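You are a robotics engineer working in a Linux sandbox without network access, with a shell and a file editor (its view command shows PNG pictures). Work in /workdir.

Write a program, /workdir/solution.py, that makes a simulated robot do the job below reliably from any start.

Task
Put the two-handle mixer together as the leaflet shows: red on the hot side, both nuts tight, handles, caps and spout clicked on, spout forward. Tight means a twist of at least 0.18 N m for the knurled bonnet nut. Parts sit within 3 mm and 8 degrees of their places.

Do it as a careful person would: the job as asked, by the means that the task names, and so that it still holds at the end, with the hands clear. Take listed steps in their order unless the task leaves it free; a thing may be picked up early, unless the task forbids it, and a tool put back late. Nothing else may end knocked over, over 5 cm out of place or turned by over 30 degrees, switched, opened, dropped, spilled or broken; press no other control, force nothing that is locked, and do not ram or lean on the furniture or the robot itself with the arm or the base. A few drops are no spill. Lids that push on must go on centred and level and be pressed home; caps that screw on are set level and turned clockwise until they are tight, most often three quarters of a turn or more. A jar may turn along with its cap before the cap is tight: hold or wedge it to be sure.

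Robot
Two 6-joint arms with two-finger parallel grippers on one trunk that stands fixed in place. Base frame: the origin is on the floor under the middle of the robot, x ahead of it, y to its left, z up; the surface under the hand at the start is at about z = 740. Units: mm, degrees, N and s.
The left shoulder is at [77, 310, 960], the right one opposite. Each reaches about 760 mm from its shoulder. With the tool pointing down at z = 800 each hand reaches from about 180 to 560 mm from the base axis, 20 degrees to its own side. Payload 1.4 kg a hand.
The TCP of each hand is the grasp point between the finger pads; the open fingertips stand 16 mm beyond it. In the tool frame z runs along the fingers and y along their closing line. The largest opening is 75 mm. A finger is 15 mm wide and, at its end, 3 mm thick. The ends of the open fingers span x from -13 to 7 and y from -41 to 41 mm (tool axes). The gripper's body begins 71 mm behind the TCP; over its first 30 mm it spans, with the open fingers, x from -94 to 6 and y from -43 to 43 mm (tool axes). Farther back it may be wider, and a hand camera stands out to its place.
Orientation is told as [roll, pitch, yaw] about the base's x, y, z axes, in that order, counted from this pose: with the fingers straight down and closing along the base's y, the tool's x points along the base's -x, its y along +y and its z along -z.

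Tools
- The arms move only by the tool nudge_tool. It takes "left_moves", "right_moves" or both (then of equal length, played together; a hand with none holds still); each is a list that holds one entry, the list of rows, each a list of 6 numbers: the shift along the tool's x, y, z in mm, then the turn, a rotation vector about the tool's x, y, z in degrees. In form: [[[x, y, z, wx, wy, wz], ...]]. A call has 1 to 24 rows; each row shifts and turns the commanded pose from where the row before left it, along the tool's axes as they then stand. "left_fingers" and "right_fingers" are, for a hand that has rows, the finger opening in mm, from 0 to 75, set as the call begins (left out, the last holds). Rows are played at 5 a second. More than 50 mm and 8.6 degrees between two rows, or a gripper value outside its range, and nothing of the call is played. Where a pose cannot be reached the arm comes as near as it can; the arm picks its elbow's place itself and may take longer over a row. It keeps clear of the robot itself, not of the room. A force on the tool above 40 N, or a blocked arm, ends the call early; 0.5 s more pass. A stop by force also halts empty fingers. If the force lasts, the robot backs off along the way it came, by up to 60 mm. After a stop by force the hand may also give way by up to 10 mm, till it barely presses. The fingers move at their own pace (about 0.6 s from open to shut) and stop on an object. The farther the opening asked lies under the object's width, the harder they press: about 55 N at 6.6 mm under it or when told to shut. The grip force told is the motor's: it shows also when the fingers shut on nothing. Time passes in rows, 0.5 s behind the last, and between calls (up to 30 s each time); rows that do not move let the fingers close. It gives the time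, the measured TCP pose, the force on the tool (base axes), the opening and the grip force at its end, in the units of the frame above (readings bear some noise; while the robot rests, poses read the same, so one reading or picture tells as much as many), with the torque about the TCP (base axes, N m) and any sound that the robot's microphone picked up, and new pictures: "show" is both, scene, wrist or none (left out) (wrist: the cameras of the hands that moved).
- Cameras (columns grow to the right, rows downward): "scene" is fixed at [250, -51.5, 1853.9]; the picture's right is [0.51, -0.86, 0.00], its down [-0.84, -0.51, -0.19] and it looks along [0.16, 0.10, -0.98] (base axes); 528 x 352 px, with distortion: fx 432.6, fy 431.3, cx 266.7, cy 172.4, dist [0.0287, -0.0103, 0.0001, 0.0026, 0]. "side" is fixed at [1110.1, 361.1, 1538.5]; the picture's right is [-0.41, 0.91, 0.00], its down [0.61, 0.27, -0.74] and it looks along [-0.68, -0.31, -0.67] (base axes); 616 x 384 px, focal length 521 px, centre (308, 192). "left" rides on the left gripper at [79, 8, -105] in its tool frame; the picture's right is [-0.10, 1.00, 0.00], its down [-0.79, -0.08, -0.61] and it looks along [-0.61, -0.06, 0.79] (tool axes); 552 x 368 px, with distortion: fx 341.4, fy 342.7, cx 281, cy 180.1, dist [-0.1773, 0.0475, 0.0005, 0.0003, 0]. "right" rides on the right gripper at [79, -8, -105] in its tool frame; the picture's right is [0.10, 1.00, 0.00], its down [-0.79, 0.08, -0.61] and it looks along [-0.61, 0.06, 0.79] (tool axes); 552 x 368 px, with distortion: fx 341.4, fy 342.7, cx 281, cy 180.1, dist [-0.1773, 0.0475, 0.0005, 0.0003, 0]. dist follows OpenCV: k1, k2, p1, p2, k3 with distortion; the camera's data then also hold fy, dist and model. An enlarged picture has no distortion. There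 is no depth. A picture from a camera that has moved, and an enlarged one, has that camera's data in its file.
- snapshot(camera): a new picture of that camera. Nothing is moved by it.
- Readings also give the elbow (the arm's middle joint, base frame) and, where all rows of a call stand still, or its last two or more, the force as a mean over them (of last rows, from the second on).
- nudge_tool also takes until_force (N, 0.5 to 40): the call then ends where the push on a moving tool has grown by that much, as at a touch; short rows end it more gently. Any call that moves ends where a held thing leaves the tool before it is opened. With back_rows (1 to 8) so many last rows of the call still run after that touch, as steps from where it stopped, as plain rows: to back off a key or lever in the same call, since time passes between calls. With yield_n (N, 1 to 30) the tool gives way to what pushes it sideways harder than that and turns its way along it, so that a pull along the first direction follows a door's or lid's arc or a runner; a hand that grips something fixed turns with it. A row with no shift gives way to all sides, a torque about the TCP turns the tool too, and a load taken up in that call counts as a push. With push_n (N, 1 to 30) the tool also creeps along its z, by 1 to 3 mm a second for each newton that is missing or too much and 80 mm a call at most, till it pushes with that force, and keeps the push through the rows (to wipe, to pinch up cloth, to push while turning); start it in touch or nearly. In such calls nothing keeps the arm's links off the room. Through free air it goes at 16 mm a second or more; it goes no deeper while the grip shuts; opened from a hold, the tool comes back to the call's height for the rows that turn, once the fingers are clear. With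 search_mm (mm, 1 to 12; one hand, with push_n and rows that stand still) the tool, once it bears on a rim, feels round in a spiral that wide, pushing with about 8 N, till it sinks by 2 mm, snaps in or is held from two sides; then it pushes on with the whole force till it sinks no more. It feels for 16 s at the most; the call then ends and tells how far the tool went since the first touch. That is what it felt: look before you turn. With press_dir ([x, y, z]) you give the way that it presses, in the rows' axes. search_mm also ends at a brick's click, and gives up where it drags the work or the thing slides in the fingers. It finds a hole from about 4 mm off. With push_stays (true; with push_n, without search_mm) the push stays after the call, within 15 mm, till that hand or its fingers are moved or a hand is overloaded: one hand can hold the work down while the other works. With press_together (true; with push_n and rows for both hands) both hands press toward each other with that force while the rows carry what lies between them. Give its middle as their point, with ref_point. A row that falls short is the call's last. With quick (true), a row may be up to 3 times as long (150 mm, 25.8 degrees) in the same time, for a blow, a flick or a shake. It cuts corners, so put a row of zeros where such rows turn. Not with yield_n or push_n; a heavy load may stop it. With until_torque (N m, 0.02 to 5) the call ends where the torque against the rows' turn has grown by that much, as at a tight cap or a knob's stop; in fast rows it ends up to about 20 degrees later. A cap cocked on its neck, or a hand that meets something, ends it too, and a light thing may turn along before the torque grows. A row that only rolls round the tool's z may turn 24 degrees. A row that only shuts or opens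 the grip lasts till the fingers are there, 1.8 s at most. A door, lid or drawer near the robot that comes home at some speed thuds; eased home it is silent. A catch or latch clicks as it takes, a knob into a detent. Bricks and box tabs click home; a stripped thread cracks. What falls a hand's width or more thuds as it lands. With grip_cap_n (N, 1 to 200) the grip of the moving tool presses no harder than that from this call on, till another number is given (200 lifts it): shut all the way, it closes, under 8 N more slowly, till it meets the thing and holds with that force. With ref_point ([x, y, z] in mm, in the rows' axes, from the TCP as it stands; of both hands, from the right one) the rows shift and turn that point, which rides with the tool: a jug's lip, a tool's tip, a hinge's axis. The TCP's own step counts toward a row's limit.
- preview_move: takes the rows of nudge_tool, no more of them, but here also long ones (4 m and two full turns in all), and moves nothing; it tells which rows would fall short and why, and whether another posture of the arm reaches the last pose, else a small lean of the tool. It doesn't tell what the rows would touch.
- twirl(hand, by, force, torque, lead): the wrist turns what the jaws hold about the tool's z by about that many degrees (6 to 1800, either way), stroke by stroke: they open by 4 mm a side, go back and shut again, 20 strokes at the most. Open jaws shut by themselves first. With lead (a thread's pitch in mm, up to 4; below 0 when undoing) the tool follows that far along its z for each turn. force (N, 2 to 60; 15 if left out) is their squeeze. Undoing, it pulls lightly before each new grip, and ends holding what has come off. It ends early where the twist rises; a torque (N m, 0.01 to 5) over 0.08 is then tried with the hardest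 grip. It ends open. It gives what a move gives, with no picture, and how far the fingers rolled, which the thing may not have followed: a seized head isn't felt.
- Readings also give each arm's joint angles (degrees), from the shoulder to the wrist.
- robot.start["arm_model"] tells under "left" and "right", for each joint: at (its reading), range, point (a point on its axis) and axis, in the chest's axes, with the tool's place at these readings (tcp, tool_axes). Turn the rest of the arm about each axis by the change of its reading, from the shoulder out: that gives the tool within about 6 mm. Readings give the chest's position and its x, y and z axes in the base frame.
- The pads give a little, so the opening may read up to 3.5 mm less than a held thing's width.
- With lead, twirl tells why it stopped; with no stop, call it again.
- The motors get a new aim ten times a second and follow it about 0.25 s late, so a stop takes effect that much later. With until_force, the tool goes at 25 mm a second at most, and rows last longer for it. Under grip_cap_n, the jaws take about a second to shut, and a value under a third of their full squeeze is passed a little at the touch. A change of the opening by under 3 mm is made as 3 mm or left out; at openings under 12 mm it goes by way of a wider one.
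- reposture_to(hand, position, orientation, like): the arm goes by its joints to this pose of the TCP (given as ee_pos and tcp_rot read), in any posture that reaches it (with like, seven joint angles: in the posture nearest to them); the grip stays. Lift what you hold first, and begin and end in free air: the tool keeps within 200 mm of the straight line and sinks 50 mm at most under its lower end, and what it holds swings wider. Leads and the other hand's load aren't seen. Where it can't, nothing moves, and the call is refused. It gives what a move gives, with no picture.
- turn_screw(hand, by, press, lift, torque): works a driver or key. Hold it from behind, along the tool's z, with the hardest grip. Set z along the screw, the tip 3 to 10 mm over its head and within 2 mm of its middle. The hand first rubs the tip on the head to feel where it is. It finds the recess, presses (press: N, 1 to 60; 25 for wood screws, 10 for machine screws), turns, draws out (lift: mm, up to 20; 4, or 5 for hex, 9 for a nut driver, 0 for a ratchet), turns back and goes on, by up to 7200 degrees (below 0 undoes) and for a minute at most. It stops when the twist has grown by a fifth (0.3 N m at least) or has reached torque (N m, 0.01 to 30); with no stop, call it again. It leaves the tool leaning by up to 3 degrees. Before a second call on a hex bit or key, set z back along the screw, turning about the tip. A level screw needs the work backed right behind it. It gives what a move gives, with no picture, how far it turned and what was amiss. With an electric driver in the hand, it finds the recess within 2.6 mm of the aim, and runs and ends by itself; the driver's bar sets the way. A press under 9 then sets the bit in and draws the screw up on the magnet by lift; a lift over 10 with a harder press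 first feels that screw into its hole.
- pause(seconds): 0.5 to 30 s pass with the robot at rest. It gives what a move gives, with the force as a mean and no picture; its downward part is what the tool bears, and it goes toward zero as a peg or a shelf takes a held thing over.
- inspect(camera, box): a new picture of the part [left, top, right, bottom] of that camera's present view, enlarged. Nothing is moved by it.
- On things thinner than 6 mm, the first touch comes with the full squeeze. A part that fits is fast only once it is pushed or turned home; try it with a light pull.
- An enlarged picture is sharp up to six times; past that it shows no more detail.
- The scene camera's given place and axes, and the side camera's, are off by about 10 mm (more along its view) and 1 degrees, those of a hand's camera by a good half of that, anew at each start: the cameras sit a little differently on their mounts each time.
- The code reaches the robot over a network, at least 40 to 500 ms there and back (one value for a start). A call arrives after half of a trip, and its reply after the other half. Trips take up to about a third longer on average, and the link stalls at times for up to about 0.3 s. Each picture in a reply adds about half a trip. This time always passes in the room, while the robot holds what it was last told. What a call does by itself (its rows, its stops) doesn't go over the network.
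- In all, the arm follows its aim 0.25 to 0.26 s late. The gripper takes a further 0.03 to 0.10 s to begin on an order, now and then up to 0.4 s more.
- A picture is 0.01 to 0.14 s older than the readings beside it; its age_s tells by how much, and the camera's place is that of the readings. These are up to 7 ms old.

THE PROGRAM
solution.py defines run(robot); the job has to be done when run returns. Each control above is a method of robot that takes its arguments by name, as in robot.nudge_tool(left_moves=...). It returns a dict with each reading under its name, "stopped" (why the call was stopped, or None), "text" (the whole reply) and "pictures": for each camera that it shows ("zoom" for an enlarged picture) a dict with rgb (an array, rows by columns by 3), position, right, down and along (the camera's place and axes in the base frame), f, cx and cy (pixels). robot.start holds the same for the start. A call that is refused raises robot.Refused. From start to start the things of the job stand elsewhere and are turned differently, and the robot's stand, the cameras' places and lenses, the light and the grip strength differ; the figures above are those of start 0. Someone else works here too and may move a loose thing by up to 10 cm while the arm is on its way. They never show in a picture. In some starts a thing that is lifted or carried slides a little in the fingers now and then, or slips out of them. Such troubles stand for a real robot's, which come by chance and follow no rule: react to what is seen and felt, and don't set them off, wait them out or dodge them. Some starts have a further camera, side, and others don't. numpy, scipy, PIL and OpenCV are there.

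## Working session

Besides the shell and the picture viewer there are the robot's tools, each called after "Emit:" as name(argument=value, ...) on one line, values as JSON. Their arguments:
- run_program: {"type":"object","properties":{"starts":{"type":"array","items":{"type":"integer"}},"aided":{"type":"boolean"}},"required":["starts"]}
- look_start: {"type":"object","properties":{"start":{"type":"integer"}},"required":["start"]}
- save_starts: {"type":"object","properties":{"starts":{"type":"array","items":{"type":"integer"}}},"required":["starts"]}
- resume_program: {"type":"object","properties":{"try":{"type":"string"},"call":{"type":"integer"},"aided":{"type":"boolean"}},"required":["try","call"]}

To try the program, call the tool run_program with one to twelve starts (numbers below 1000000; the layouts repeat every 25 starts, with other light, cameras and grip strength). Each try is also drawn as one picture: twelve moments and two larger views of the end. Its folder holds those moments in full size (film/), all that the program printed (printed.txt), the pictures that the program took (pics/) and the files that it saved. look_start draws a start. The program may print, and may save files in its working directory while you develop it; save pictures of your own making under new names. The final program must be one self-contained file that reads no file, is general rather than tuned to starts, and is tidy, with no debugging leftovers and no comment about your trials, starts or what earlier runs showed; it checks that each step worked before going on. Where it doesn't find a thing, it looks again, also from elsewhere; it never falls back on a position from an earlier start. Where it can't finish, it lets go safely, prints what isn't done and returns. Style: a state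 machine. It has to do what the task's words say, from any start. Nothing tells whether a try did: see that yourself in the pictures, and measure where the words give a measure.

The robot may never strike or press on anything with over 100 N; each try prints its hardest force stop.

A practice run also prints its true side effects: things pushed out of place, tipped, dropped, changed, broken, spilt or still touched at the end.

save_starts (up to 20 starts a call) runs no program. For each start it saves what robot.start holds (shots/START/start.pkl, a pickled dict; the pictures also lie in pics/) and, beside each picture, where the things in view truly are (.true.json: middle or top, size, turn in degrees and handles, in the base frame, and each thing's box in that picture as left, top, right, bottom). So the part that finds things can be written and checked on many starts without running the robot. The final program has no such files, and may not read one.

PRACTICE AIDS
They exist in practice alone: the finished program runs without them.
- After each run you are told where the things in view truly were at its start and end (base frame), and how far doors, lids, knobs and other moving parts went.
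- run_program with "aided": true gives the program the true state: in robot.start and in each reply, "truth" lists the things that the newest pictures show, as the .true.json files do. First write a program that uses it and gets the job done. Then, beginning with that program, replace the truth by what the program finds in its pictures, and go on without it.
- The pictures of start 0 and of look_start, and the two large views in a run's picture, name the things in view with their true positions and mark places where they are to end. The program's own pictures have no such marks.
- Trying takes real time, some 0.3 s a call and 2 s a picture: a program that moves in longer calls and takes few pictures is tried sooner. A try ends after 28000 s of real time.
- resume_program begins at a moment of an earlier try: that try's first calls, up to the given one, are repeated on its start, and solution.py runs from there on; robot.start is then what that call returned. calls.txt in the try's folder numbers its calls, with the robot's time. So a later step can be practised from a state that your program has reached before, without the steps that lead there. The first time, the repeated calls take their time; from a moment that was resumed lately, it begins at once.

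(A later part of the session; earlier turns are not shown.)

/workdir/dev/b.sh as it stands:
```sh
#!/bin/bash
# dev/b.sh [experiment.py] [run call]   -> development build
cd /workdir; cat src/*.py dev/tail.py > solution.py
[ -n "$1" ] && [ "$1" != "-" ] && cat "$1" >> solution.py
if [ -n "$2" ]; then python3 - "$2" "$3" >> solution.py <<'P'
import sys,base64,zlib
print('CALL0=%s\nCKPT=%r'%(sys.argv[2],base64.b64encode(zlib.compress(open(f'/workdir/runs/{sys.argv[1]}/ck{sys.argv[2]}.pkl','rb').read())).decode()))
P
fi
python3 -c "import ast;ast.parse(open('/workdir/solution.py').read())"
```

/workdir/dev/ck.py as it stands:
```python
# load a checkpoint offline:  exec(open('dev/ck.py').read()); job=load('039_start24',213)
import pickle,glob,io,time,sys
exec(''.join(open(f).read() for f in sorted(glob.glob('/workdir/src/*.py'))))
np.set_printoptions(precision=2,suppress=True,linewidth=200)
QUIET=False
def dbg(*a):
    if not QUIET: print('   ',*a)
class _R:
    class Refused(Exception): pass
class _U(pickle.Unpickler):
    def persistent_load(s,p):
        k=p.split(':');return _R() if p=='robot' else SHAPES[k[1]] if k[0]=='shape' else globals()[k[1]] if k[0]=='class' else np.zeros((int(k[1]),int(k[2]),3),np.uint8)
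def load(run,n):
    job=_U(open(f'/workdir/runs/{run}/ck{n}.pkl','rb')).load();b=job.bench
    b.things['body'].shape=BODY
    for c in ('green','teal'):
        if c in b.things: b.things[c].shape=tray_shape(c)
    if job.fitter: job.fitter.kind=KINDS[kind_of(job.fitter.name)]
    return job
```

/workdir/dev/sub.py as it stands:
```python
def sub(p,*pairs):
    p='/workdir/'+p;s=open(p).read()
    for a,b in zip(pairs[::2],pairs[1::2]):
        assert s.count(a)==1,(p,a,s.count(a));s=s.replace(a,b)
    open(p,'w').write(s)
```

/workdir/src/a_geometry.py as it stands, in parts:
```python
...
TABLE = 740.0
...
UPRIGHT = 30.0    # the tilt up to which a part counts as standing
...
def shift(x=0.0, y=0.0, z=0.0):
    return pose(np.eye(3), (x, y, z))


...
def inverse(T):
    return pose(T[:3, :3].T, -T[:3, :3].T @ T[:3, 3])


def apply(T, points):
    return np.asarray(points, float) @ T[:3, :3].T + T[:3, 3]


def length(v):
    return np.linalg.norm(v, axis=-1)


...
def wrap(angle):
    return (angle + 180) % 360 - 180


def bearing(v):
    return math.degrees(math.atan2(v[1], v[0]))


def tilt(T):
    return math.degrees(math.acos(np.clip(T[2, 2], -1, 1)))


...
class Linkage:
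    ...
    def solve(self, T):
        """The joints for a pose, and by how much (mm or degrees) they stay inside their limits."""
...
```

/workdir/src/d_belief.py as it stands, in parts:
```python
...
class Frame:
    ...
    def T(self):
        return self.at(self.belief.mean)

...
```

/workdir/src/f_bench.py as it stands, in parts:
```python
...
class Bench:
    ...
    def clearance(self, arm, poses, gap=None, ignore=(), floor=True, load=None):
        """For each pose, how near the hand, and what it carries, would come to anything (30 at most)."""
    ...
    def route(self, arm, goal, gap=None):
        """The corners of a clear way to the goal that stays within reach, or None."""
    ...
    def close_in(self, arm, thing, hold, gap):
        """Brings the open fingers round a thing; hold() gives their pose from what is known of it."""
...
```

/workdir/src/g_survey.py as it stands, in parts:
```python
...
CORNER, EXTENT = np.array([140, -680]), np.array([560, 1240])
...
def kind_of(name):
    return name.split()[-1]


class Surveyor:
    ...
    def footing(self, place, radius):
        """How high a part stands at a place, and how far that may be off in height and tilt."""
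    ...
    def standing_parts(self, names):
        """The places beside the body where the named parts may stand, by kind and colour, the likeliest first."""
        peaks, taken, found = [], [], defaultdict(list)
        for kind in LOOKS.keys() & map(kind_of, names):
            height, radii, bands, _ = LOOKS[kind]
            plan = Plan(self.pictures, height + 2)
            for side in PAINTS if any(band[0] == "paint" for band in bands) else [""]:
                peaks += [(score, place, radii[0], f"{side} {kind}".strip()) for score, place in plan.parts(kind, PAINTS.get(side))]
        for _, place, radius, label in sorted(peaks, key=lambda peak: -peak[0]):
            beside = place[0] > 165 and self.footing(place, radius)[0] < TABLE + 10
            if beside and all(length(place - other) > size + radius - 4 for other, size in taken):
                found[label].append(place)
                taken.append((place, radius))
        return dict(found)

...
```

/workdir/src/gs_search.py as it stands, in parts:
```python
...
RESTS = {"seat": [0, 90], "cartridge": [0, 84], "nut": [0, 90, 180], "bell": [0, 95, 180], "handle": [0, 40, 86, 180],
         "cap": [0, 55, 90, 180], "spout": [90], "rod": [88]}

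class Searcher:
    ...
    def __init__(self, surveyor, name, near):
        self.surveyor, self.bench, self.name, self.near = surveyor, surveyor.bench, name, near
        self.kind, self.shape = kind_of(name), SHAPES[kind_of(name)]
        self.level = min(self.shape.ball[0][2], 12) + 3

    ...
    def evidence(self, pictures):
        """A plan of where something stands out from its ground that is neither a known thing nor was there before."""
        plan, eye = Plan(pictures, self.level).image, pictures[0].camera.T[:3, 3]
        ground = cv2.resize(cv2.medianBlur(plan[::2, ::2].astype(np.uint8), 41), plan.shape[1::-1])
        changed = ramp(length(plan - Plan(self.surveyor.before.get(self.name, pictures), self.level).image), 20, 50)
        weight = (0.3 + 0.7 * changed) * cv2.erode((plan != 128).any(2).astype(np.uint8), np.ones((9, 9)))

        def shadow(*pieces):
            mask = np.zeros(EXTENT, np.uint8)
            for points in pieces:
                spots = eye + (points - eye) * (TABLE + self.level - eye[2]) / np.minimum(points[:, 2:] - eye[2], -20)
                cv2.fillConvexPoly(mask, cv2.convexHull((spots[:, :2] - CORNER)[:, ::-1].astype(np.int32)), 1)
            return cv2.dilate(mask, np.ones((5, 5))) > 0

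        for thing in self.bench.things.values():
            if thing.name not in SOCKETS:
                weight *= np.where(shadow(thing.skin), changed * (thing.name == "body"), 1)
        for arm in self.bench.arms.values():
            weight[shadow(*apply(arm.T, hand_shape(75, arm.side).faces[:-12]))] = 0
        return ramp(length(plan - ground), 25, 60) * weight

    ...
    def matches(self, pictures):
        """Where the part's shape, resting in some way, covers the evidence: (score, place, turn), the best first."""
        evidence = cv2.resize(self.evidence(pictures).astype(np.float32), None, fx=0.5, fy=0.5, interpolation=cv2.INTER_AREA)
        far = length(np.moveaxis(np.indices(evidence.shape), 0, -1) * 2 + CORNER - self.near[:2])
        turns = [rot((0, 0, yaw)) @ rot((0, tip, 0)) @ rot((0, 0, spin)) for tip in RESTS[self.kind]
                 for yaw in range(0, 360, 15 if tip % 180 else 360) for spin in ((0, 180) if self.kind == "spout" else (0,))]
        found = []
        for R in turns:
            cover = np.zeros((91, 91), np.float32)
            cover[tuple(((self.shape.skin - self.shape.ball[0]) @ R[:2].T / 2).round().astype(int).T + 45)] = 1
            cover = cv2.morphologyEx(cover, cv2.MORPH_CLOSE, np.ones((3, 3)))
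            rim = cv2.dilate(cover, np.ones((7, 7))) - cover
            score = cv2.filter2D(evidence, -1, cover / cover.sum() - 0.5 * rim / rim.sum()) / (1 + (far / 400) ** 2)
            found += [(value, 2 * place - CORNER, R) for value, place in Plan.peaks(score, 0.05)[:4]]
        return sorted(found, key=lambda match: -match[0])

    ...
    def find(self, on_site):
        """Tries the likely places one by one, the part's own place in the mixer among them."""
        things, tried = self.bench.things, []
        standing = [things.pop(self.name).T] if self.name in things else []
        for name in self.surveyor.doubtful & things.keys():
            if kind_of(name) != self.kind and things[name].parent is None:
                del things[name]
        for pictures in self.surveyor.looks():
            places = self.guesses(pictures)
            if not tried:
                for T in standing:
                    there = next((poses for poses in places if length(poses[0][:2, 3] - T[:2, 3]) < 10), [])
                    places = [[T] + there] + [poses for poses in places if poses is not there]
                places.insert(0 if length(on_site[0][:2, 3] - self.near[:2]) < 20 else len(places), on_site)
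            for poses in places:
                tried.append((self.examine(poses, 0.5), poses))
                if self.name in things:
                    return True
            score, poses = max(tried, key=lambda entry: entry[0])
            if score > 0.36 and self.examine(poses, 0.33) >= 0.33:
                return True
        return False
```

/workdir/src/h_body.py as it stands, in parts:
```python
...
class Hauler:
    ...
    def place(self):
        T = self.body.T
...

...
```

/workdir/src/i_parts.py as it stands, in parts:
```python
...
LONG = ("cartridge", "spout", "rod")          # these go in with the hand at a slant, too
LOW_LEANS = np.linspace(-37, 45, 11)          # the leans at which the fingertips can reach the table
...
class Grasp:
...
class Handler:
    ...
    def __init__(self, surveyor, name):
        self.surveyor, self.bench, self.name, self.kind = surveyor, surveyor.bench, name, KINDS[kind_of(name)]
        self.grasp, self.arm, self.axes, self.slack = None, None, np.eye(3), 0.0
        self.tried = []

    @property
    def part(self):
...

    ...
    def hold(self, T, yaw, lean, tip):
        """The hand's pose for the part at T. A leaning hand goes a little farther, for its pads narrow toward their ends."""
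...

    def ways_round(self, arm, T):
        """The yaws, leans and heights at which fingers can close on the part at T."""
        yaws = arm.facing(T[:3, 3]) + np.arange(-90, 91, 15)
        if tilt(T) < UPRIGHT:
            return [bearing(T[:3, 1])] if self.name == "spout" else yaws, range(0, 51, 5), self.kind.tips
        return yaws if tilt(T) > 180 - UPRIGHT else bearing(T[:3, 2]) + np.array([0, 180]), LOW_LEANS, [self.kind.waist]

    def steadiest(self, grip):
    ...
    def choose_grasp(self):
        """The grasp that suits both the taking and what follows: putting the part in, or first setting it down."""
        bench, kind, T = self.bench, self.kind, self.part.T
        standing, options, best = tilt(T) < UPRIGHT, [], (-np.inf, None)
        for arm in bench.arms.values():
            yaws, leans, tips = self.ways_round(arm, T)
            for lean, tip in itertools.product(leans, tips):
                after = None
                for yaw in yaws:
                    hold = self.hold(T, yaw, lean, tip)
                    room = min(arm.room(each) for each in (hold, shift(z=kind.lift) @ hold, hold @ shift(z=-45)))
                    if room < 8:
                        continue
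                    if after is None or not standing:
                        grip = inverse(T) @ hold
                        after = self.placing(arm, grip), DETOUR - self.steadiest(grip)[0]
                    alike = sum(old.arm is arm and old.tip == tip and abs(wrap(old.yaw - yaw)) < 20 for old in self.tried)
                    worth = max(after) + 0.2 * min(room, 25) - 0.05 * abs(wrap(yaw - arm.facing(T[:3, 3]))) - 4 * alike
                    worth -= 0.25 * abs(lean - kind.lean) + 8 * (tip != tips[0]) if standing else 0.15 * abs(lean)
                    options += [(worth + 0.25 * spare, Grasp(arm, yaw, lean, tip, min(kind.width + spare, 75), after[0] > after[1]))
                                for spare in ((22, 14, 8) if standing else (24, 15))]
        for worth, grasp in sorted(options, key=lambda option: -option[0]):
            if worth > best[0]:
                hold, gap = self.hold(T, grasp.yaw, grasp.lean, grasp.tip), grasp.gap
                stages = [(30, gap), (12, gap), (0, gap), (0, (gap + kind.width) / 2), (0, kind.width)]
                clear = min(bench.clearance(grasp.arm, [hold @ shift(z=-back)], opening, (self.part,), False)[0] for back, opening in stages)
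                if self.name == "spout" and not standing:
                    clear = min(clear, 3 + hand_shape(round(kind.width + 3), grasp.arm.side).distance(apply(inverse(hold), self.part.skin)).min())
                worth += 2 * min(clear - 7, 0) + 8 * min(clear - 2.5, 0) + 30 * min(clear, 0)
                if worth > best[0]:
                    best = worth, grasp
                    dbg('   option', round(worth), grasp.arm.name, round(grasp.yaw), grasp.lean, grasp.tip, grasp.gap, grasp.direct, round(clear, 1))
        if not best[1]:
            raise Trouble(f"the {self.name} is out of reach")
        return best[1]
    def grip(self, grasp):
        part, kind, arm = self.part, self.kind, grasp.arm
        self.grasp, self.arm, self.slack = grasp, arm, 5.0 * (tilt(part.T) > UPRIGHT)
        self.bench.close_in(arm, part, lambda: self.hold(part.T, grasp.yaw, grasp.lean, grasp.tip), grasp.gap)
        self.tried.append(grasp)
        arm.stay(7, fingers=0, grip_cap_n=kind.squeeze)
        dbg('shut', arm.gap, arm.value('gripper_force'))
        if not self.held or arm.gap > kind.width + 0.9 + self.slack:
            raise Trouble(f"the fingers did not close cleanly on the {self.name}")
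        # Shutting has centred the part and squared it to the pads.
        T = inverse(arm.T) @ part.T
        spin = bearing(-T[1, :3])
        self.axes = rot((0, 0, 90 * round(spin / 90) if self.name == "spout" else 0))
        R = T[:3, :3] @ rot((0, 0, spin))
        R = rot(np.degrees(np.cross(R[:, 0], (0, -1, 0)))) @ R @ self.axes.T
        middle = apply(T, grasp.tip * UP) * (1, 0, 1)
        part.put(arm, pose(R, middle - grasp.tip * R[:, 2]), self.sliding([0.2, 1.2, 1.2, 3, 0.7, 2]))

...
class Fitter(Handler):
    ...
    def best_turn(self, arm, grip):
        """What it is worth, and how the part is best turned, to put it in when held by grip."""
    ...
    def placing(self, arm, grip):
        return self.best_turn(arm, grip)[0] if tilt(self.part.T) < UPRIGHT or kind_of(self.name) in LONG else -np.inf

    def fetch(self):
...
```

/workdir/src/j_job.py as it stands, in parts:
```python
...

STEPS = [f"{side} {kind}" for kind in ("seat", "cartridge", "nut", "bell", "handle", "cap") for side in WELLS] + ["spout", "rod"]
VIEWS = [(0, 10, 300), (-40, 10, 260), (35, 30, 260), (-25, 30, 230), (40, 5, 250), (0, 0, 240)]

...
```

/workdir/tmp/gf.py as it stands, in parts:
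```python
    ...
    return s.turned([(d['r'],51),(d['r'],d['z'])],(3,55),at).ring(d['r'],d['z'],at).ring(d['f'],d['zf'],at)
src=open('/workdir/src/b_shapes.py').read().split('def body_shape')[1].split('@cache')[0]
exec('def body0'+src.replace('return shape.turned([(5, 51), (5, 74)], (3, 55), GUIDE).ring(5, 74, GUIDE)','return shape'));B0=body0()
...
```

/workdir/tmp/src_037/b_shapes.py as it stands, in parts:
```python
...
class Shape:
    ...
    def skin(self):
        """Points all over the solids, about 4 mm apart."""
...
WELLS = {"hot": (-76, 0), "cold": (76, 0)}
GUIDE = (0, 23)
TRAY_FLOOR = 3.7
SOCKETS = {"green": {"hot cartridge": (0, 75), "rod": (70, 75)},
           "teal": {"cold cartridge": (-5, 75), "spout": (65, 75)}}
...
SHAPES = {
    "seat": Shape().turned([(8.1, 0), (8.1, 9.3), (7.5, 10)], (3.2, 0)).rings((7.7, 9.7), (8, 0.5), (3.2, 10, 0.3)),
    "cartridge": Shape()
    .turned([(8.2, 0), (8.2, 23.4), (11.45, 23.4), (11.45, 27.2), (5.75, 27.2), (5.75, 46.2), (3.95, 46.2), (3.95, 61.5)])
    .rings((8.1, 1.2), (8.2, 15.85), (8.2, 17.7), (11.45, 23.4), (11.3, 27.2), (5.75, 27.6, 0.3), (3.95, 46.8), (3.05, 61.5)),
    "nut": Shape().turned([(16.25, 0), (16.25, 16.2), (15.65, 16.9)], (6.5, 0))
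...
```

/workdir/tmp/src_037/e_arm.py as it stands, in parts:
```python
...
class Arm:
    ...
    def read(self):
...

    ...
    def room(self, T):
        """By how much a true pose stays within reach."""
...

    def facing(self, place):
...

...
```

```bash
cd /workdir; grep -E "DROP|FOUND|examine|spot|shut|Trouble" runs/039_start15/log.txt | sed 's/np.float64//g' | cut -c1-170 | head -130
```

```text
140    shut 15.0 11.1
200    shut 15.2 7.7
204 DROP cold seat at [ 395. -189.  859.] 13/23
Trouble: dropped cold seat.
230    examine [(0, (0.21)), (98, (0.47)), (99, (0.12)), (91, (0.51)), (95, (0.07)), (94, (0.17)), (4, (0.22)), (89, (0.1))] [ 303. -177.  748.]
231 FOUND cold seat [ 308. -177.  748.] tilt 89 az 5 TRUE [([304.0, 81.0, 797.0], 0), ([312.0, -178.0, 748.0], 90)]
241    shut 15.5 7.9
244    spot [ 305. -225.  756.] lean 45.0 worth 2.0252747295444116 tilt 15.476388330262049
273    examine [(0, (0.63)), (3, (0.63)), (99, (0.19)), (95, (0.25)), (95, (0.1)), (93, (0.23)), (87, (0.18)), (90, (0.34))] [ 305. -218.  740.]
274 FOUND cold seat [ 305. -218.  744.] tilt 1 az -59 TRUE [([304.0, 81.0, 797.0], 0), ([309.0, -221.0, 745.0], 0)]
285    shut 15.5 7.8
338    shut 10.0 55.1
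404    shut 10.2 55.1
408 DROP cold cartridge at [407. -90. 863.] 16/23
Trouble: dropped cold cartridge.
433    examine [(0, (0.0)), (14, (0.1)), (83, (0.0))] [416. -20. 741.]
440    examine [(84, (0.56)), (17, (0.13)), (18, (0.08)), (59, (0.09)), (85, (0.09)), (72, (0.0)), (82, (0.07))] [422. -54. 749.]
441 FOUND cold cartridge [417. -25. 751.] tilt 82 az 104 TRUE [([304.0, 80.0, 833.0], 0), ([420.0, -26.0, 752.0], 82)]
451    shut 10.0 54.4
505    shut 31.5 54.9
509 DROP hot nut at [395. 182. 898.] 11/19
Trouble: dropped hot nut.
534    examine [(0, (0.64)), (1, (0.64)), (76, (0.1)), (89, (0.08)), (4, (0.64)), (179, (0.17)), (104, (0.08)), (92, (0.07))] [373. 164. 741.]
535 FOUND hot nut [377. 172. 748.] tilt 0 az -147 TRUE [([384.0, 172.0, 748.0], 0), ([424.0, -257.0, 752.0], 0)]
543    shut 31.8 55.2
663    shut 31.2 54.9
667 DROP cold nut at [ 419. -257.  895.] 6/19
Trouble: dropped cold nut.
692    examine [(0, (0.65)), (3, (0.66)), (74, (0.33)), (106, (0.23)), (176, (0.27)), (78, (0.09)), (83, (0.08)), (80, (0.1))] [ 423. -256.  743.]
693 FOUND cold nut [ 422. -256.  753.] tilt 0 az 111 TRUE [([304.0, 81.0, 827.0], 0), ([427.0, -257.0, 752.0], 0)]
702    shut 31.5 55.6
833    shut 43.0 27.5
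908    shut 43.0 27.1
912 DROP cold bell at [ 475. -157.  899.] 10/21
Trouble: dropped cold bell.
937    examine [(0, (0.66))] [ 476. -137.  740.]
938 FOUND cold bell [ 476. -148.  769.] tilt 24 az 91 TRUE [([304.0, 81.0, 816.0], 0), ([480.0, -148.0, 773.0], 24)]
948    shut 42.8 27.2
1018    shut 42.8 54.9
1022 DROP hot handle at [416. 147. 982.] 16/28
Trouble: dropped hot handle.
1047    examine [(0, (0.62)), (20, (0.31)), (1, (0.62)), (179, (0.33)), (24, (0.33)), (13, (0.62)), (25, (0.61)), (63, (0.13))] [377. 120. 746.]
1048 FOUND hot handle [382. 118. 756.] tilt 0 az -136 TRUE [([390.0, 117.0, 755.0], 0), ([525.0, -290.0, 759.0], 0)]
1058    shut 42.0 54.7
1127    shut 42.0 55.1
1131 DROP cold handle at [ 362. -275.  977.] 13/32
Trouble: dropped cold handle.
1156    examine [(0, (0.63))] [ 360. -274.  740.]
1157 FOUND cold handle [ 361. -274.  755.] tilt 0 az 128 TRUE [([304.0, 80.0, 864.0], 0), ([364.0, -277.0, 755.0], 0)]
1165    shut 42.8 54.3
1228    shut 20.5 54.9
1292    examine [(0, (0.75)), (9, (0.74)), (170, (0.47)), (49, (0.13)), (49, (0.1)), (42, (0.11)), (52, (0.12)), (43, (0.11))] [ 284. -170.  740.]
1293 FOUND cold cap [ 285. -170.  748.] tilt 2 az 157 TRUE [([304.0, 80.0, 881.0], 0), ([289.0, -171.0, 748.0], 0)]
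1302    shut 20.5 54.7
1306 DROP cold cap at [ 290. -143.  900.] 8/13
Trouble: dropped cold cap.
1331    examine [(0, (0.19)), (64, (0.42)), (174, (0.13)), (42, (0.13)), (2, (0.19)), (40, (0.11)), (49, (0.11)), (42, (0.1))] [ 301. -144.  747.]
1339    examine [(10, (0.43)), (171, (0.38)), (69, (0.24)), (96, (0.13)), (80, (0.15)), (99, (0.22)), (96, (0.11))] [ 596. -262.  742.]
1346    examine [(174, (0.28)), (96, (0.31)), (3, (0.25)), (61, (0.15)), (93, (0.07)), (95, (0.08)), (79, (0.07))] [255. -64. 787.]
1351    examine [(0, (0.0)), (0, (0.0)), (0, (0.0)), (0, (0.0)), (0, (0.0)), (0, (0.0)), (0, (0.0)), (0, (0.0))] [297. -71. 872.]
1358    examine [(10, (0.44)), (171, (0.39)), (69, (0.22)), (96, (0.13)), (80, (0.22)), (99, (0.21)), (96, (0.11))] [ 596. -262.  742.]
1359 FOUND cold cap [ 595. -262.  746.] tilt 5 az 166 TRUE [([304.0, 80.0, 881.0], 0), ([313.0, -142.0, 750.0], 65)]
1371    shut 23.8 55.3
Trouble: the fingers did not close cleanly on the cold cap.
1396    examine [(0, (0.2)), (64, (0.42)), (171, (0.21)), (3, (0.21)), (46, (0.19)), (42, (0.11)), (49, (0.19)), (58, (0.25))] [ 301. -144.  748.]
1404    examine [(98, (0.14)), (100, (0.21)), (172, (0.4)), (9, (0.41)), (70, (0.15)), (81, (0.23)), (96, (0.21))] [ 596. -261.  742.]
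1409    examine [(92, (0.0)), (88, (0.0)), (92, (0.0)), (98, (0.0)), (96, (0.0)), (88, (0.0)), (104, (0.0)), (179, (0.0)), (1, (0.0)), (179, (0.0))] [ 272. -530.  752.]
1413    examine [(0, (0.0)), (0, (0.1)), (0, (0.0)), (0, (0.0)), (0, (0.0)), (0, (0.0)), (0, (0.0)), (0, (0.0))] [297. -71. 873.]
1419    examine [(0, (0.19)), (64, (0.43)), (171, (0.21)), (3, (0.21)), (46, (0.2)), (42, (0.11)), (49, (0.2)), (58, (0.19))] [ 301. -144.  748.]
1420 FOUND cold cap [ 307. -140.  752.] tilt 65 az 28 TRUE [([304.0, 80.0, 881.0], 0), ([313.0, -142.0, 750.0], 65)]
Trouble: the left hand finds no clear way.
1444    examine [(0, (0.2)), (64, (0.41)), (51, (0.12)), (173, (0.13)), (4, (0.2)), (49, (0.19)), (43, (0.1)), (49, (0.26))] [ 301. -144.  747.]
1452    examine [(158, (0.4)), (5, (0.4)), (101, (0.2)), (94, (0.14)), (72, (0.23)), (68, (0.15)), (99, (0.22))] [ 590. -260.  743.]
1459    examine [(174, (0.29)), (96, (0.25)), (4, (0.28)), (98, (0.07)), (94, (0.08)), (81, (0.07)), (93, (0.0))] [252. -62. 792.]
1464    examine [(0, (0.0)), (0, (0.1)), (0, (0.0)), (0, (0.0)), (0, (0.0)), (0, (0.0)), (0, (0.0)), (0, (0.0))] [297. -71. 873.]
1470    examine [(0, (0.13)), (64, (0.42)), (51, (0.12)), (173, (0.21)), (4, (0.13)), (49, (0.2)), (43, (0.1)), (49, (0.27))] [ 301. -144.  747.]
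1471 FOUND cold cap [ 307. -140.  752.] tilt 65 az 28 TRUE [([304.0, 80.0, 881.0], 0), ([313.0, -142.0, 750.0], 65)]
Trouble: the left hand finds no clear way.
1495    examine [(0, (0.2)), (64, (0.43)), (176, (0.13)), (2, (0.2)), (55, (0.12)), (47, (0.19)), (39, (0.11)), (45, (0.18))] [ 301. -143.  748.]
1503    examine [(5, (0.42)), (101, (0.2)), (178, (0.41)), (96, (0.13)), (69, (0.21)), (82, (0.15)), (98, (0.2))] [ 596. -262.  742.]
1510    examine [(174, (0.29)), (6, (0.25)), (97, (0.23)), (99, (0.07)), (89, (0.07)), (79, (0.08)), (101, (0.07))] [252. -62. 792.]
1515    examine [(0, (0.1)), (0, (0.0)), (0, (0.0)), (0, (0.0)), (0, (0.0)), (0, (0.0)), (0, (0.0)), (0, (0.0))] [297. -71. 872.]
1521    examine [(0, (0.2)), (64, (0.42)), (176, (0.13)), (2, (0.2)), (55, (0.12)), (47, (0.27)), (39, (0.11)), (45, (0.19))] [ 301. -143.  748.]
1522 FOUND cold cap [ 307. -140.  752.] tilt 65 az 28 TRUE [([304.0, 80.0, 881.0], 0), ([313.0, -142.0, 750.0], 65)]
Trouble: the left hand finds no clear way.
1546    examine [(0, (0.2)), (64, (0.41)), (174, (0.14)), (5, (0.2)), (51, (0.12)), (46, (0.18)), (41, (0.11)), (39, (0.11))] [ 301. -143.  748.]
1554    examine [(160, (0.39)), (6, (0.44)), (96, (0.13)), (101, (0.13)), (76, (0.23)), (71, (0.29)), (98, (0.21))] [ 596. -262.  742.]
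1559    examine [(76, (0.2)), (105, (0.22)), (104, (0.0)), (86, (0.0)), (94, (0.0)), (64, (0.0)), (46, (0.0)), (176, (0.0)), (7, (0.0))] [ 418. -546.  753.]
1563    examine [(0, (0.24)), (0, (0.24)), (0, (0.23)), (0, (0.1)), (0, (0.0)), (0, (0.1)), (0, (0.0)), (0, (0.0))] [297. -71. 872.]
1570    examine [(160, (0.39)), (6, (0.44)), (96, (0.13)), (101, (0.12)), (76, (0.23)), (71, (0.15)), (98, (0.21))] [ 596. -262.  742.]
1571 FOUND cold cap [ 595. -262.  746.] tilt 4 az 145 TRUE [([304.0, 80.0, 881.0], 0), ([313.0, -142.0, 750.0], 65)]
1582    shut 24.0 54.7
Trouble: the fingers did not close cleanly on the cold cap.
1607    examine [(0, (0.19)), (64, (0.41)), (175, (0.13)), (5, (0.19)), (46, (0.18)), (56, (0.17)), (42, (0.11)), (48, (0.18))] [ 301. -144.  747.]
1615    examine [(4, (0.43)), (95, (0.13)), (174, (0.38)), (79, (0.23)), (96, (0.21)), (71, (0.21)), (80, (0.22))] [ 596. -262.  743.]
1623    examine [(1, (0.0)), (177, (0.0)), (54, (0.0)), (91, (0.0)), (87, (0.0)), (91, (0.0)), (88, (0.0))] [ 503. -301.  743.]
1628    examine [(0, (0.23)), (0, (0.13)), (0, (0.1)), (0, (0.0)), (0, (0.0)), (0, (0.0)), (0, (0.0)), (0, (0.0))] [297. -71. 872.]
1635    examine [(4, (0.45)), (95, (0.13)), (174, (0.38)), (79, (0.23)), (96, (0.27)), (71, (0.22)), (80, (0.23))] [ 596. -262.  743.]
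1636 FOUND cold cap [ 596. -261.  746.] tilt 4 az 163 TRUE [([304.0, 80.0, 881.0], 0), ([313.0, -142.0, 750.0], 65)]
1648    shut 24.0 55.6
Trouble: the fingers did not close cleanly on the cold cap.
1673    examine [(0, (0.2)), (64, (0.41)), (176, (0.13)), (2, (0.2)), (55, (0.12)), (53, (0.18)), (53, (0.18)), (40, (0.11))] [ 301. -143.  747.]
1681    examine [(155, (0.41)), (5, (0.43)), (95, (0.13)), (81, (0.23)), (104, (0.23)), (94, (0.22)), (73, (0.15))] [ 597. -262.  743.]
1689    examine [(2, (0.0)), (177, (0.0)), (55, (0.0)), (91, (0.0)), (92, (0.0)), (89, (0.0)), (88, (0.0))] [ 504. -301.  744.]
1694    examine [(0, (0.0)), (0, (0.0)), (0, (0.0)), (0, (0.0)), (0, (0.0)), (0, (0.0)), (0, (0.0)), (0, (0.0))] [297. -71. 872.]
1701    examine [(155, (0.4)), (5, (0.43)), (95, (0.14)), (81, (0.23)), (104, (0.23)), (94, (0.2)), (73, (0.23))] [ 597. -262.  743.]
1702 FOUND cold cap [ 596. -261.  747.] tilt 3 az -171 TRUE [([304.0, 80.0, 881.0], 0), ([313.0, -142.0, 750.0], 65)]
1719    shut 23.5 54.9
Trouble: the fingers did not close cleanly on the cold cap.
1744    examine [(0, (0.2)), (64, (0.43)), (49, (0.12)), (6, (0.21)), (176, (0.13)), (41, (0.11)), (55, (0.11)), (49, (0.27))] [ 301. -144.  747.]
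1752    examine [(156, (0.39)), (6, (0.39)), (70, (0.16)), (94, (0.13)), (80, (0.23)), (97, (0.28)), (96, (0.13))] [ 590. -260.  743.]
1757    examine [(88, (0.0)), (92, (0.0)), (104, (0.0)), (95, (0.0)), (100, (0.0)), (174, (0.0)), (2, (0.0))] [ 304. -521.  751.]
1761    examine [(0, (0.0)), (0, (0.0)), (0, (0.0)), (0, (0.11)), (0, (0.0)), (0, (0.0)), (0, (0.0)), (0, (0.0))] [297. -71. 875.]
1767    examine [(0, (0.13)), (64, (0.43)), (49, (0.11)), (6, (0.13)), (176, (0.13)), (41, (0.11)), (55, (0.18)), (49, (0.27))] [ 301. -144.  747.]
1768 FOUND cold cap [ 308. -140.  752.] tilt 65 az 28 TRUE [([304.0, 80.0, 881.0], 0), ([313.0, -142.0, 750.0], 65)]
Trouble: the left hand finds no clear way.
1792    examine [(0, (0.19)), (64, (0.42)), (176, (0.21)), (51, (0.19)), (3, (0.19)), (49, (0.2)), (43, (0.1)), (41, (0.1))] [ 301. -144.  748.]
1800    examine [(156, (0.39)), (6, (0.38)), (70, (0.16)), (95, (0.14)), (77, (0.22)), (97, (0.28)), (77, (0.23))] [ 593. -260.  758.]
1805    examine [(75, (0.2)), (105, (0.21)), (86, (0.14)), (105, (0.0)), (93, (0.0)), (178, (0.0)), (3, (0.0))] [ 422. -546.  753.]
1809    examine [(0, (0.13)), (0, (0.11)), (0, (0.1)), (0, (0.0)), (0, (0.0)), (0, (0.0)), (0, (0.0)), (0, (0.0))] [297. -71. 872.]
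1815    examine [(0, (0.2)), (64, (0.41)), (176, (0.2)), (51, (0.12)), (3, (0.2)), (49, (0.19)), (43, (0.11)), (41, (0.11))] [ 301. -144.  748.]
1816 FOUND cold cap [ 307. -140.  753.] tilt 65 az 28 TRUE [([304.0, 80.0, 881.0], 0), ([313.0, -142.0, 750.0], 65)]
Trouble: the left hand finds no clear way.
```

```bash
cd /workdir; awk '$1>=176 && $1<=320' runs/039_start5/log.txt | cut -c1-190 | head -150
```

```text
176   see body 0.48 sz:0.48 | sz:0.48 moved [0.  0.1 0.  0.  0.  0. ]
176    body [291.5  12.1 -92.5] {'cold cap': [[383, -125]], 'cold handle': [[524, -288]], 'hot cap': [[341, 311]], 'bell': [[524, -208], [523, 343]], 'hot handle': [[506, 188]], 'seat': [[44
177   see body 0.48 sz:0.48 | sz:0.48 moved [0.  0.1 0.  0.  0.  0. ]
177    well (-76, 0) 60.123676
177 == FETCH ['hot seat'] t=212 real=434 cpu=37
178   see hot seat 0.60 sz:0.60 moved [-0.4  0.6  0.1  1.3 -2.7  0. ]
178       option -56 left -20 5 5 38.2 True -1.0
178       option -56 left -5 5 5 38.2 True -0.9
178       option -54 left -20 10 5 38.2 True -0.9
178       option -53 left -20 15 5 38.2 True -0.8
178       option -17 left -95 5 5 38.2 True 0.5
178       option -15 left -95 0 5 38.2 True 0.8
178       option -15 left -95 0 5 30.2 True 1.0
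178       option -14 left -95 0 5 24.2 True 1.2
178       option -12 right 96 45 5 38.2 True 1.8
178       option -11 right 96 45 5 30.2 True 2.0
178       option -10 right 96 45 5 24.2 True 2.3
180   see hot seat 0.52 r:0.52 | r:0.52 moved [-0.1  0.   1.5 -0.1  1.9 -0. ]
181    settle 0 [-1.  -1.   1.3] [0. 0. 0. 0. 0. 0.]
182   see hot seat 0.52 r:0.52 | r:0.52 moved [-0.  -0.   0.2 -0.1  0.   0. ]
183    settle 0 [-1.5 -0.1  1.6] [0. 0. 0. 0. 0. 0.]
185    settle 1 [-0.3  0.3  0.6] [-0.   0.3 -0.2 -0.   0.2  0.1]
186    shut 15.4 6.4
187    lift 5.0 [-0.16 -0.36 -3.58] [-2.  -2.6 -0.5]
188    lift 10.0 [-0.35 -0.62 -5.98] [-1.2 -0.7 -0.3]
189    lift 15.0 [-1.18 -0.32 -9.37] [-1.9 -3.   1.5]
189 == OFFER ['hot seat'] t=257 real=496 cpu=52
191   see body 0.49 r:0.49 | r:0.47 moved [0. 0. 0. 0. 0. 0.]
192   see body 0.37 rz:0.37 moved [ 0.  0.  0.  0.  0. -0.]
192   see hot seat 0.48 rz:0.48 | rz:0.51 moved [ 0.1  0.4  0.2  0.3  0.1 -0. ]
192 == INSERT ['hot seat'] t=262 real=510 cpu=53
195   see body 0.36 rz:0.36 moved [0. 0. 0. 0. 0. 0.]
195   see hot seat 0.50 rz:0.50 | rz:0.50 moved [0.  0.1 0.  0.1 0.1 0. ]
201    settle 5 [ 0.2 -0.4  0.7] [ 0.   0.   0.  -0.3  0.   0. ]
202    lower 87.7 [ 0.5  0.1 89.7] [-0.5  0.   1.5]
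203    lower 84.7 [ 0.9  1.8 88.1] [ 2.6  5.6 -0.5]
204    lower 81.7 [ 0.4  1.9 86.7] [-0.4 -1.3  1.8]
205    lower 78.7 [-1.4  2.5 86.4] [2.3 0.6 2.2]
206    lower 75.7 [-1.   3.6 86.4] [-1.7 -2.3  4.7]
210   see body 0.37 rz:0.37 moved [0. 0. 0. 0. 0. 0.]
210   see hot seat 0.44 rz:0.44 | rz:0.43 moved [ 0.  -0.2  0.1 -0.1  0.   0. ]
215    settle 4 [-0.1 -0.3 -0.4] [ 0.  -0.3  0.  -0.2  0.1  0.3]
216    lower 89.0 [-0.6  0.2 92. ] [-0.1  0.2 -0.4]
217    lower 86.0 [-0.4  1.7 91.6] [0.7 0.2 0.8]
218    lower 83.0 [-0.9  0.4 87.2] [0.3 0.8 3.3]
219    lower 80.0 [-0.3  1.2 85.7] [0.3 0.1 1.9]
220    lower 77.0 [-0.1  2.1 85.4] [-1.6 -0.5  2.7]
221    lower 74.0 [-0.1  3.9 85.4] [-0.3 -1.2  3.3]
224   see body 0.33 rz:0.33 moved [0. 0. 0. 0. 0. 0.]
224   see hot seat 0.48 rz:0.48 | rz:0.48 moved [ 0.  -0.5  0.2 -0.2 -0.   0. ]
225    settle 0 [-0.2  0.2 -0. ] [ 0.  -0.3  0.  -0.2  0.1  0.3]
226    lower 88.3 [ 0.   2.4 91.4] [0.8 1.7 1.3]
227    lower 85.3 [-0.   2.  90.1] [-0.1  1.8  1.2]
228    lower 82.3 [-0.2  1.3 86.8] [0.  0.2 1.4]
229    lower 79.3 [ 0.3  3.  85.1] [-0.6 -0.7  1.7]
230    lower 76.3 [ 0.2  4.2 85. ] [-0.4 -1.6  1.8]
231    lower 73.3 [-0.3  5.6 84.9] [-1.2 -1.6  3.4]
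234   see body 0.38 rz:0.38 moved [0. 0. 0. 0. 0. 0.]
234   see hot seat 0.43 rz:0.43(11) | rz:0.46 moved [ 0.  -0.4  0.2 -0.1  0.   0. ]
237    settle 2 [-0.2  0.  -0.4] [ 0.  -0.3  0.  -0.1  0.1  0.3]
238    lower 87.5 [ 0.6 -0.4 90.8] [-0.9  1.3  2.7]
239    lower 84.5 [-0.3  0.5 89.7] [0.1 0.4 0.4]
240    lower 81.5 [ 0.2 -0.2 86.6] [0.6 0.9 1.3]
241    lower 78.5 [-0.1  1.2 86. ] [-0.3  0.4  1.9]
242    lower 75.5 [-0.2  2.6 85.7] [-0.7 -0.8  4.9]
245   see body 0.39 rz:0.39 moved [-0.  0.  0.  0.  0. -0.]
245   see hot seat 0.43 rz:0.43 | rz:0.44 moved [ 0.  -0.   0.1  0.  -0.   0. ]
248    settle 2 [0.2 0.3 0.1] [ 0.  -0.3  0.  -0.1  0.5  0.3]
249    lower 88.7 [ 0.2  1.2 92. ] [-1.9 -4.5  0.1]
250    lower 85.7 [ 1.6  1.1 91. ] [-0.3  1.2  0.7]
251    lower 82.7 [ 1.2  0.6 86.8] [ 0.  -0.5  0.4]
252    lower 79.7 [ 1.4  0.7 85. ] [0.1 1.3 1.6]
253    lower 76.7 [ 1.3  2.1 84.6] [-4.6 -7.3  3.2]
254    lower 73.7 [ 1.3  3.4 84.7] [-0.5 -1.8  3.8]
257   see body 0.39 rz:0.39 moved [ 0. -0.  0.  0.  0.  0.]
257   see hot seat 0.47 rz:0.47(18) | rz:0.52 moved [ 0.  -0.6  0.2 -0.2 -0.   0. ]
260    settle 2 [ 0.1 -0.  -0.5] [ 0.  -0.3  0.  -0.3 -0.1  0.3]
261    lower 87.2 [-1.5  1.8 91.3] [-0.3  0.2  0.8]
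262    lower 84.2 [-1.2  0.9 87.9] [-1.7 -3.2  0.6]
263    lower 81.2 [-1.4  1.2 86.4] [ 1.2 -0.6  1.5]
264    lower 78.2 [-1.5  2.6 86. ] [-0.1 -0.9  2.9]
265    lower 75.2 [-1.7  3.6 85.8] [-0.5 -0.5  2.9]
268   see body 0.40 rz:0.40 moved [-0. -0.  0.  0.  0. -0.]
268   see hot seat 0.46 rz:0.46(15) | rz:0.47 moved [ 0.  -0.5  0.1 -0.1 -0.  -0. ]
277    settle 8 [-0.8  0.  -0.5] [ 0.  -0.3  0.  -0.4  0.1  0.3]
278    lower 88.3 [-0.6  4.3 92.5] [0.6 0.1 0.7]
279    lower 85.3 [-0.5  4.7 91. ] [-1.8 -1.9  1.8]
280    lower 82.3 [-0.9  3.4 85.8] [2.5 2.9 0.6]
281    lower 79.3 [ 0.   4.5 84.9] [-0.4  0.6  1.7]
282    lower 76.3 [-1.2  5.7 84.8] [-2.9 -4.9  1. ]
286   see body 0.39 rz:0.39 moved [0. 0. 0. 0. 0. 0.]
286   see hot seat 0.46 rz:0.46(13) | rz:0.49 moved [ 0.  -0.5  0.1 -0.1 -0.  -0. ]
291    settle 4 [-0.  -0.3  1.1] [-0.1 -0.1 -0.  -0.3  0.1  0.1]
292    lower 88.9 [ 0.2 -1.7 91.7] [-0.6 -0.4  0.2]
293    lower 85.9 [-0.8 -0.8 89.8] [0.6 0.7 2.2]
294    lower 82.9 [ 0.2 -0.5 86.4] [ 0.3 -0.3  1.3]
295    lower 79.9 [ 0.2 -0.  86.2] [0.1 0.6 2.5]
296    lower 76.9 [ 0.1  1.2 85.8] [-0.6 -0.1  2.8]
296 == RECOVER ['hot seat'] t=387 real=780 cpu=58
297    lift 5.0726389140525425 [-0.55  0.57 -1.62] [ 2.7  4.4 -1.4]
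298    lift 10.145277828105085 [-0.09 -1.29 -3.37] [ 1.5  3.3 -3. ]
299    lift 15.217916742157627 [-0.16  0.48 -2.68] [-0.2 -0.1 -1.5]
299 == SURVEY ['hot seat'] t=391 real=789 cpu=58
317   see body 0.48 sz:0.48 | sz:0.49 moved [0. 0. 0. 0. 0. 0.]
317    body [291.7  11.9 -92.4] {'cold cap': [[384, -126]], 'cold handle': [[525, -288]], 'hot cap': [[341, 311]], 'bell': [[524, -208], [522, 343]], 'hot handle': [[506, 188]], 'seat': [[44
317 == OFFER ['hot seat'] t=396 real=823 cpu=63
319 DROP hot seat at [336.  23. 869.] 25/30
```

```bash
cd /workdir; grep -n "== \|option" runs/039_start15/log.txt | awk -F: '{print $2}' | awk '$1>=1419 && $1<=1425'; cat > tmp/t1.py <<'P'
exec(open('dev/ck.py').read())
job=load('039_start15',int(sys.argv[1]));f=job.fitter;b=job.bench
print(f.part.T)
g=f.choose_grasp();print(g.arm.name,g.yaw,g.lean,g.direct)
H=f.hold(f.part.T,g.yaw,g.lean,g.tip)@shift(z=-45);arm=g.arm
print(H[:3,3],arm.room(H),arm.linkage.solve(H),b.clearance(arm,[H],g.gap), b.route(arm,H,75) is not None,b.route(arm,H,g.gap) is not None, b.clearance(arm,[H],75))
for z in (25,50,80,110,150): print(z,arm.room(shift(z=z)@H),b.clearance(arm,[shift(z=z)@H],75))
P
python3 tmp/t1.py $(ls runs/039_start15/ck142*.pkl | sed 's/.*ck//;s/.pkl//' | head -1)
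```

```text
1422 == FETCH ['cold cap'] t=1972 real=4205 cpu=364
1422       option -369 right 28 -20.6 11 46 False -6.9
1422       option -336 right 28 -20.6 11 37 False -6.0
1422       option -269 left 208 -4.200000000000003 11 46 False -3.6
1422       option -201 left 208 -12.400000000000002 11 46 False -1.6
1422       option -195 left 208 -12.400000000000002 11 37 False -1.4
1422       option -191 left 208 -20.6 11 37 False -1.0
1422 == RECOVER ['cold cap'] t=1972 real=4206 cpu=366
1422 == SURVEY ['cold cap'] t=1972 real=4206 cpu=366
[[   0.36   -0.48    0.8   300.44]
 [   0.22    0.88    0.43 -143.97]
 [  -0.91    0.02    0.42  748.18]
 [   0.      0.      0.      1.  ]]
       option -369 right 28 -20.6 11 46 False -6.9
       option -336 right 28 -20.6 11 37 False -6.0
       option -269 left 208 -4.200000000000003 11 46 False -3.6
       option -201 left 208 -12.400000000000002 11 46 False -1.6
       option -195 left 208 -12.400000000000002 11 37 False -1.4
       option -191 left 208 -20.6 11 37 False -1.0
left 208.36123711435513 -20.6 False
[ 291.7  -148.69  805.78] 9.634192745301107 (array([ 73.82,  72.  ,  36.74,  75.8 , 110.12, -77.02]), 10.335710976596943) [12.25] False False [7.13]
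25 5.889573906411101 [11.87]
50 -1.8081898690345923 [13.57]
80 -8.584964152512057 [12.35]
110 -15.507255578787408 [26.34]
150 -29.88098105823076 [30.]
```

```bash
cd /workdir; cp -r src tmp/src_039; python3 - <<'P'
exec(open('dev/sub.py').read())
sub('src/i_parts.py',
'''    def ways_round(self, arm, T):
        """The yaws, leans and heights at which fingers can close on the part at T."""
        yaws = arm.facing(T[:3, 3]) + np.arange(-90, 91, 15)
        if tilt(T) < UPRIGHT:
            return [bearing(T[:3, 1])] if self.name == "spout" else yaws, range(0, 51, 5), self.kind.tips
        return yaws if tilt(T) > 180 - UPRIGHT else bearing(T[:3, 2]) + np.array([0, 180]), LOW_LEANS, [self.kind.waist]
''',
'''    def cornered(self, T):
        """The tray in whose corner a seat stands so deep that no finger gets in beside it, or None."""
        trays = [self.bench.things[colour] for colour in SOCKETS.keys() & self.bench.things.keys() if kind_of(self.name) == "seat"]
        return next((tray for tray in trays if np.abs(np.abs((inverse(tray.T) @ T)[:2, 3]) - (98, 108)).max() < 10), None)

    def ways_round(self, arm, T):
        """The yaws, leans, heights and spare openings at which fingers can close on the part at T."""
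        yaws, tray = 15 * round(arm.facing(T[:3, 3]) / 15) + np.arange(-90, 91, 15), self.cornered(T)
        if tilt(T) > UPRIGHT:
            return yaws if tilt(T) > 180 - UPRIGHT else bearing(T[:3, 2]) + np.array([0, 180]), LOW_LEANS, [self.kind.waist], (24, 15)
        if tray:    # across the corner, both fingertips ride on the rim
            outward = tray.T[:2, :2] @ np.sign((inverse(tray.T) @ T)[:2, 3])
            return [bearing(outward), bearing(-outward)], range(0, 51, 5), [4.7], [12]
        return [bearing(T[:3, 1])] if self.name == "spout" else yaws, range(0, 51, 5), self.kind.tips, (22, 14, 8)
''',
'''            yaws, leans, tips = self.ways_round(arm, T)
''','''            yaws, leans, tips, spares = self.ways_round(arm, T)
''',
'''                    alike = sum(old.arm is arm and old.tip == tip and abs(wrap(old.yaw - yaw)) < 20 for old in self.tried)
                    worth = max(after) + 0.2 * min(room, 25) - 0.05 * abs(wrap(yaw - arm.facing(T[:3, 3]))) - 4 * alike
                    worth -= 0.25 * abs(lean - kind.lean) + 8 * (tip != tips[0]) if standing else 0.15 * abs(lean)
                    options += [(worth + 0.25 * spare, Grasp(arm, yaw, lean, tip, min(kind.width + spare, 75), after[0] > after[1]))
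                                for spare in ((22, 14, 8) if standing else (24, 15))]
''',
'''                    alike = sum(old.arm is arm and old.tip == tip and abs(wrap(old.yaw - yaw)) < 20 for old in self.missed)
                    worth = max(after) + 0.2 * min(room, 25) - 0.05 * abs(wrap(yaw - arm.facing(T[:3, 3]))) - 4 * alike**2
                    off = abs(lean - kind.lean)
                    worth -= 0.25 * off + 0.02 * max(off - 15, 0) ** 2 + 8 * (tip != tips[0]) if standing else 0.15 * abs(lean)
                    options += [(worth + 0.25 * spare, Grasp(arm, yaw, lean, tip, min(kind.width + spare, 75), after[0] > after[1]))
                                for spare in spares]
''',
'''                clear = min(bench.clearance(grasp.arm, [hold @ shift(z=-back)], opening, (self.part,), False)[0] for back, opening in stages)
''',
'''                clear = min(bench.clearance(grasp.arm, [hold @ shift(z=-back)], opening, ignore, False)[0] for back, opening in stages)
''',
'''        standing, options, best = tilt(T) < UPRIGHT, [], (-np.inf, None)
''','''        standing, options, best = tilt(T) < UPRIGHT, [], (-np.inf, None)
        ignore = (self.part, standing and self.cornered(T))
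''',
'''        self.tried = []
''','''        self.missed = []    # the grasps that have failed
''',
'''        self.bench.close_in(arm, part, lambda: self.hold(part.T, grasp.yaw, grasp.lean, grasp.tip), grasp.gap)
        self.tried.append(grasp)
''','''        self.missed.append(grasp)
        self.bench.close_in(arm, part, lambda: self.hold(part.T, grasp.yaw, grasp.lean, grasp.tip), grasp.gap)
''',
'''        return self.best_turn(arm, grip)[0] if tilt(self.part.T) < UPRIGHT or kind_of(self.name) in LONG else -np.inf
''','''        suits = kind_of(self.name) in LONG or tilt(self.part.T) < UPRIGHT and 180 - tilt(grip) < (28 if kind_of(self.name) == "seat" else 55)
        return self.best_turn(arm, grip)[0] if suits else -np.inf
''')
sub('src/i_parts.py','self.missed = []    # the grasps that have failed','self.tried = []','self.missed.append','self.tried.append','old in self.missed','old in self.tried')
sub('src/gs_search.py',
'"cap": [0, 55, 90, 180]','"cap": [0, 62, 90, 180]',
'''        self.surveyor, self.bench, self.name, self.near = surveyor, surveyor.bench, name, near
        self.kind, self.shape = kind_of(name), SHAPES[kind_of(name)]
''','''        self.surveyor, self.bench, self.name, self.near = surveyor, surveyor.bench, name, near[:2]
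        self.kind, self.shape = kind_of(name), SHAPES[kind_of(name)]
        self.standing = [self.bench.things.pop(name).T] if name in self.bench.things else []
''',
'''            if thing.name not in SOCKETS:
                weight *= np.where(shadow(thing.skin), changed * (thing.name == "body"), 1)
''','''            skin = thing.skin[thing.skin[:, 2] > TABLE + 10] if thing.name in SOCKETS else thing.skin
            weight *= np.where(shadow(skin), changed * (thing.name not in STEPS), 1)
''',
'''        far = length(np.moveaxis(np.indices(evidence.shape), 0, -1) * 2 + CORNER - self.near[:2])
''','''        grid = np.moveaxis(np.indices(evidence.shape), 0, -1) * 2 + CORNER
        far = np.min([length(grid - place) for place in [self.near] + [T[:2, 3] for T in self.standing]], 0)
''',
'''/ (1 + (far / 400) ** 2)
''','''/ (1 + (far / 400) ** 2) + 0.2 * (far < 15)
''',
'''        standing = [things.pop(self.name).T] if self.name in things else []
''','',
'for T in standing:','for T in self.standing:',
'length(poses[0][:2, 3] - T[:2, 3]) < 10','length(poses[0][:2, 3] - T[:2, 3]) < 20',
'self.near[:2]) < 20','self.near) < 20')
sub('src/g_survey.py',
'''            beside = place[0] > 165 and self.footing(place, radius)[0] < TABLE + 10
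            if beside and all(length(place - other) > size + radius - 4 for other, size in taken):
''','''            beside = place[0] > 165 and self.footing(place, radius)[0] < TABLE + 10
            others = taken + sockets * (kind_of(label) != "cartridge")
            if beside and all(length(place - other) > size + radius - 4 for other, size in others):
''',
'''        peaks, taken, found = [], [], defaultdict(list)
''','''        peaks, taken, found = [], [], defaultdict(list)
        sockets = [(apply(self.things[colour].T, (*at, 0))[:2], 2) for colour in SOCKETS.keys() & self.things.keys() for at in SOCKETS[colour].values()]
''')
sub('src/j_job.py','''STEPS = [f"{side} {kind}" for kind in ("seat", "cartridge", "nut", "bell", "handle", "cap") for side in WELLS] + ["spout", "rod"]
''','')
sub('src/b_shapes.py','''GUIDE = (0, 23)
''','''GUIDE = (0, 23)
STEPS = [f"{side} {kind}" for kind in ("seat", "cartridge", "nut", "bell", "handle", "cap") for side in WELLS] + ["spout", "rod"]
''')
P
cat > tmp/t1.py <<'P'
exec(open('dev/ck.py').read())
job=load(sys.argv[1],int(sys.argv[2]));f=job.fitter;b=job.bench
g=f.choose_grasp();print(g.arm.name,g.yaw,g.lean,g.direct)
P
python3 tmp/t1.py 039_start24 175; python3 tmp/t1.py 039_start5 177; python3 tmp/m2.py 24 2>&1 | tail -22
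```

```text
       option 11 left 45 5 4.7 28.2 True 14.4
left 45.00000000008161 5 True
       option -64 left -15 5 5 38.2 True -1.2
       option -60 left 0 5 5 38.2 True -1.0
       option -55 left -30 5 5 30.2 True -0.9
       option 4 left -90 5 5 38.2 True 2.6
left -90 5 True
added hot cartridge
added cold cartridge
added cold handle
  grip hot seat left 45 5 4.7 28.2 True tilt 0
  grip cold seat right 45 5 5 38.2 True tilt 0
  grip hot cartridge left 0 25 35 33.4 True tilt 0
  grip cold cartridge right 0 25 35 33.4 True tilt 0
  grip hot nut left 0 0 6 54.4 True tilt 0
  grip cold nut right 90 0 6 54.4 True tilt 0
  grip hot bell left 15 15 30 67 True tilt 0
  grip cold bell right 15 15 30 67 True tilt 0
  grip hot handle left -15 10 12 65.4 True tilt 0
  grip cold handle right -30 10 12 65.4 True tilt 0
  grip hot cap left 0 5 10 44 True tilt 0
  grip cold cap right 15 5 10 44 True tilt 0
  grip spout right 0 25 52 38.4 True tilt 0
  grip rod left 0 25 87 35.6 True tilt 0
The mixer is put together.
22.521122694015503 757
```

```bash
cd /workdir; dev/b.sh -
```

```text
(no output)
```

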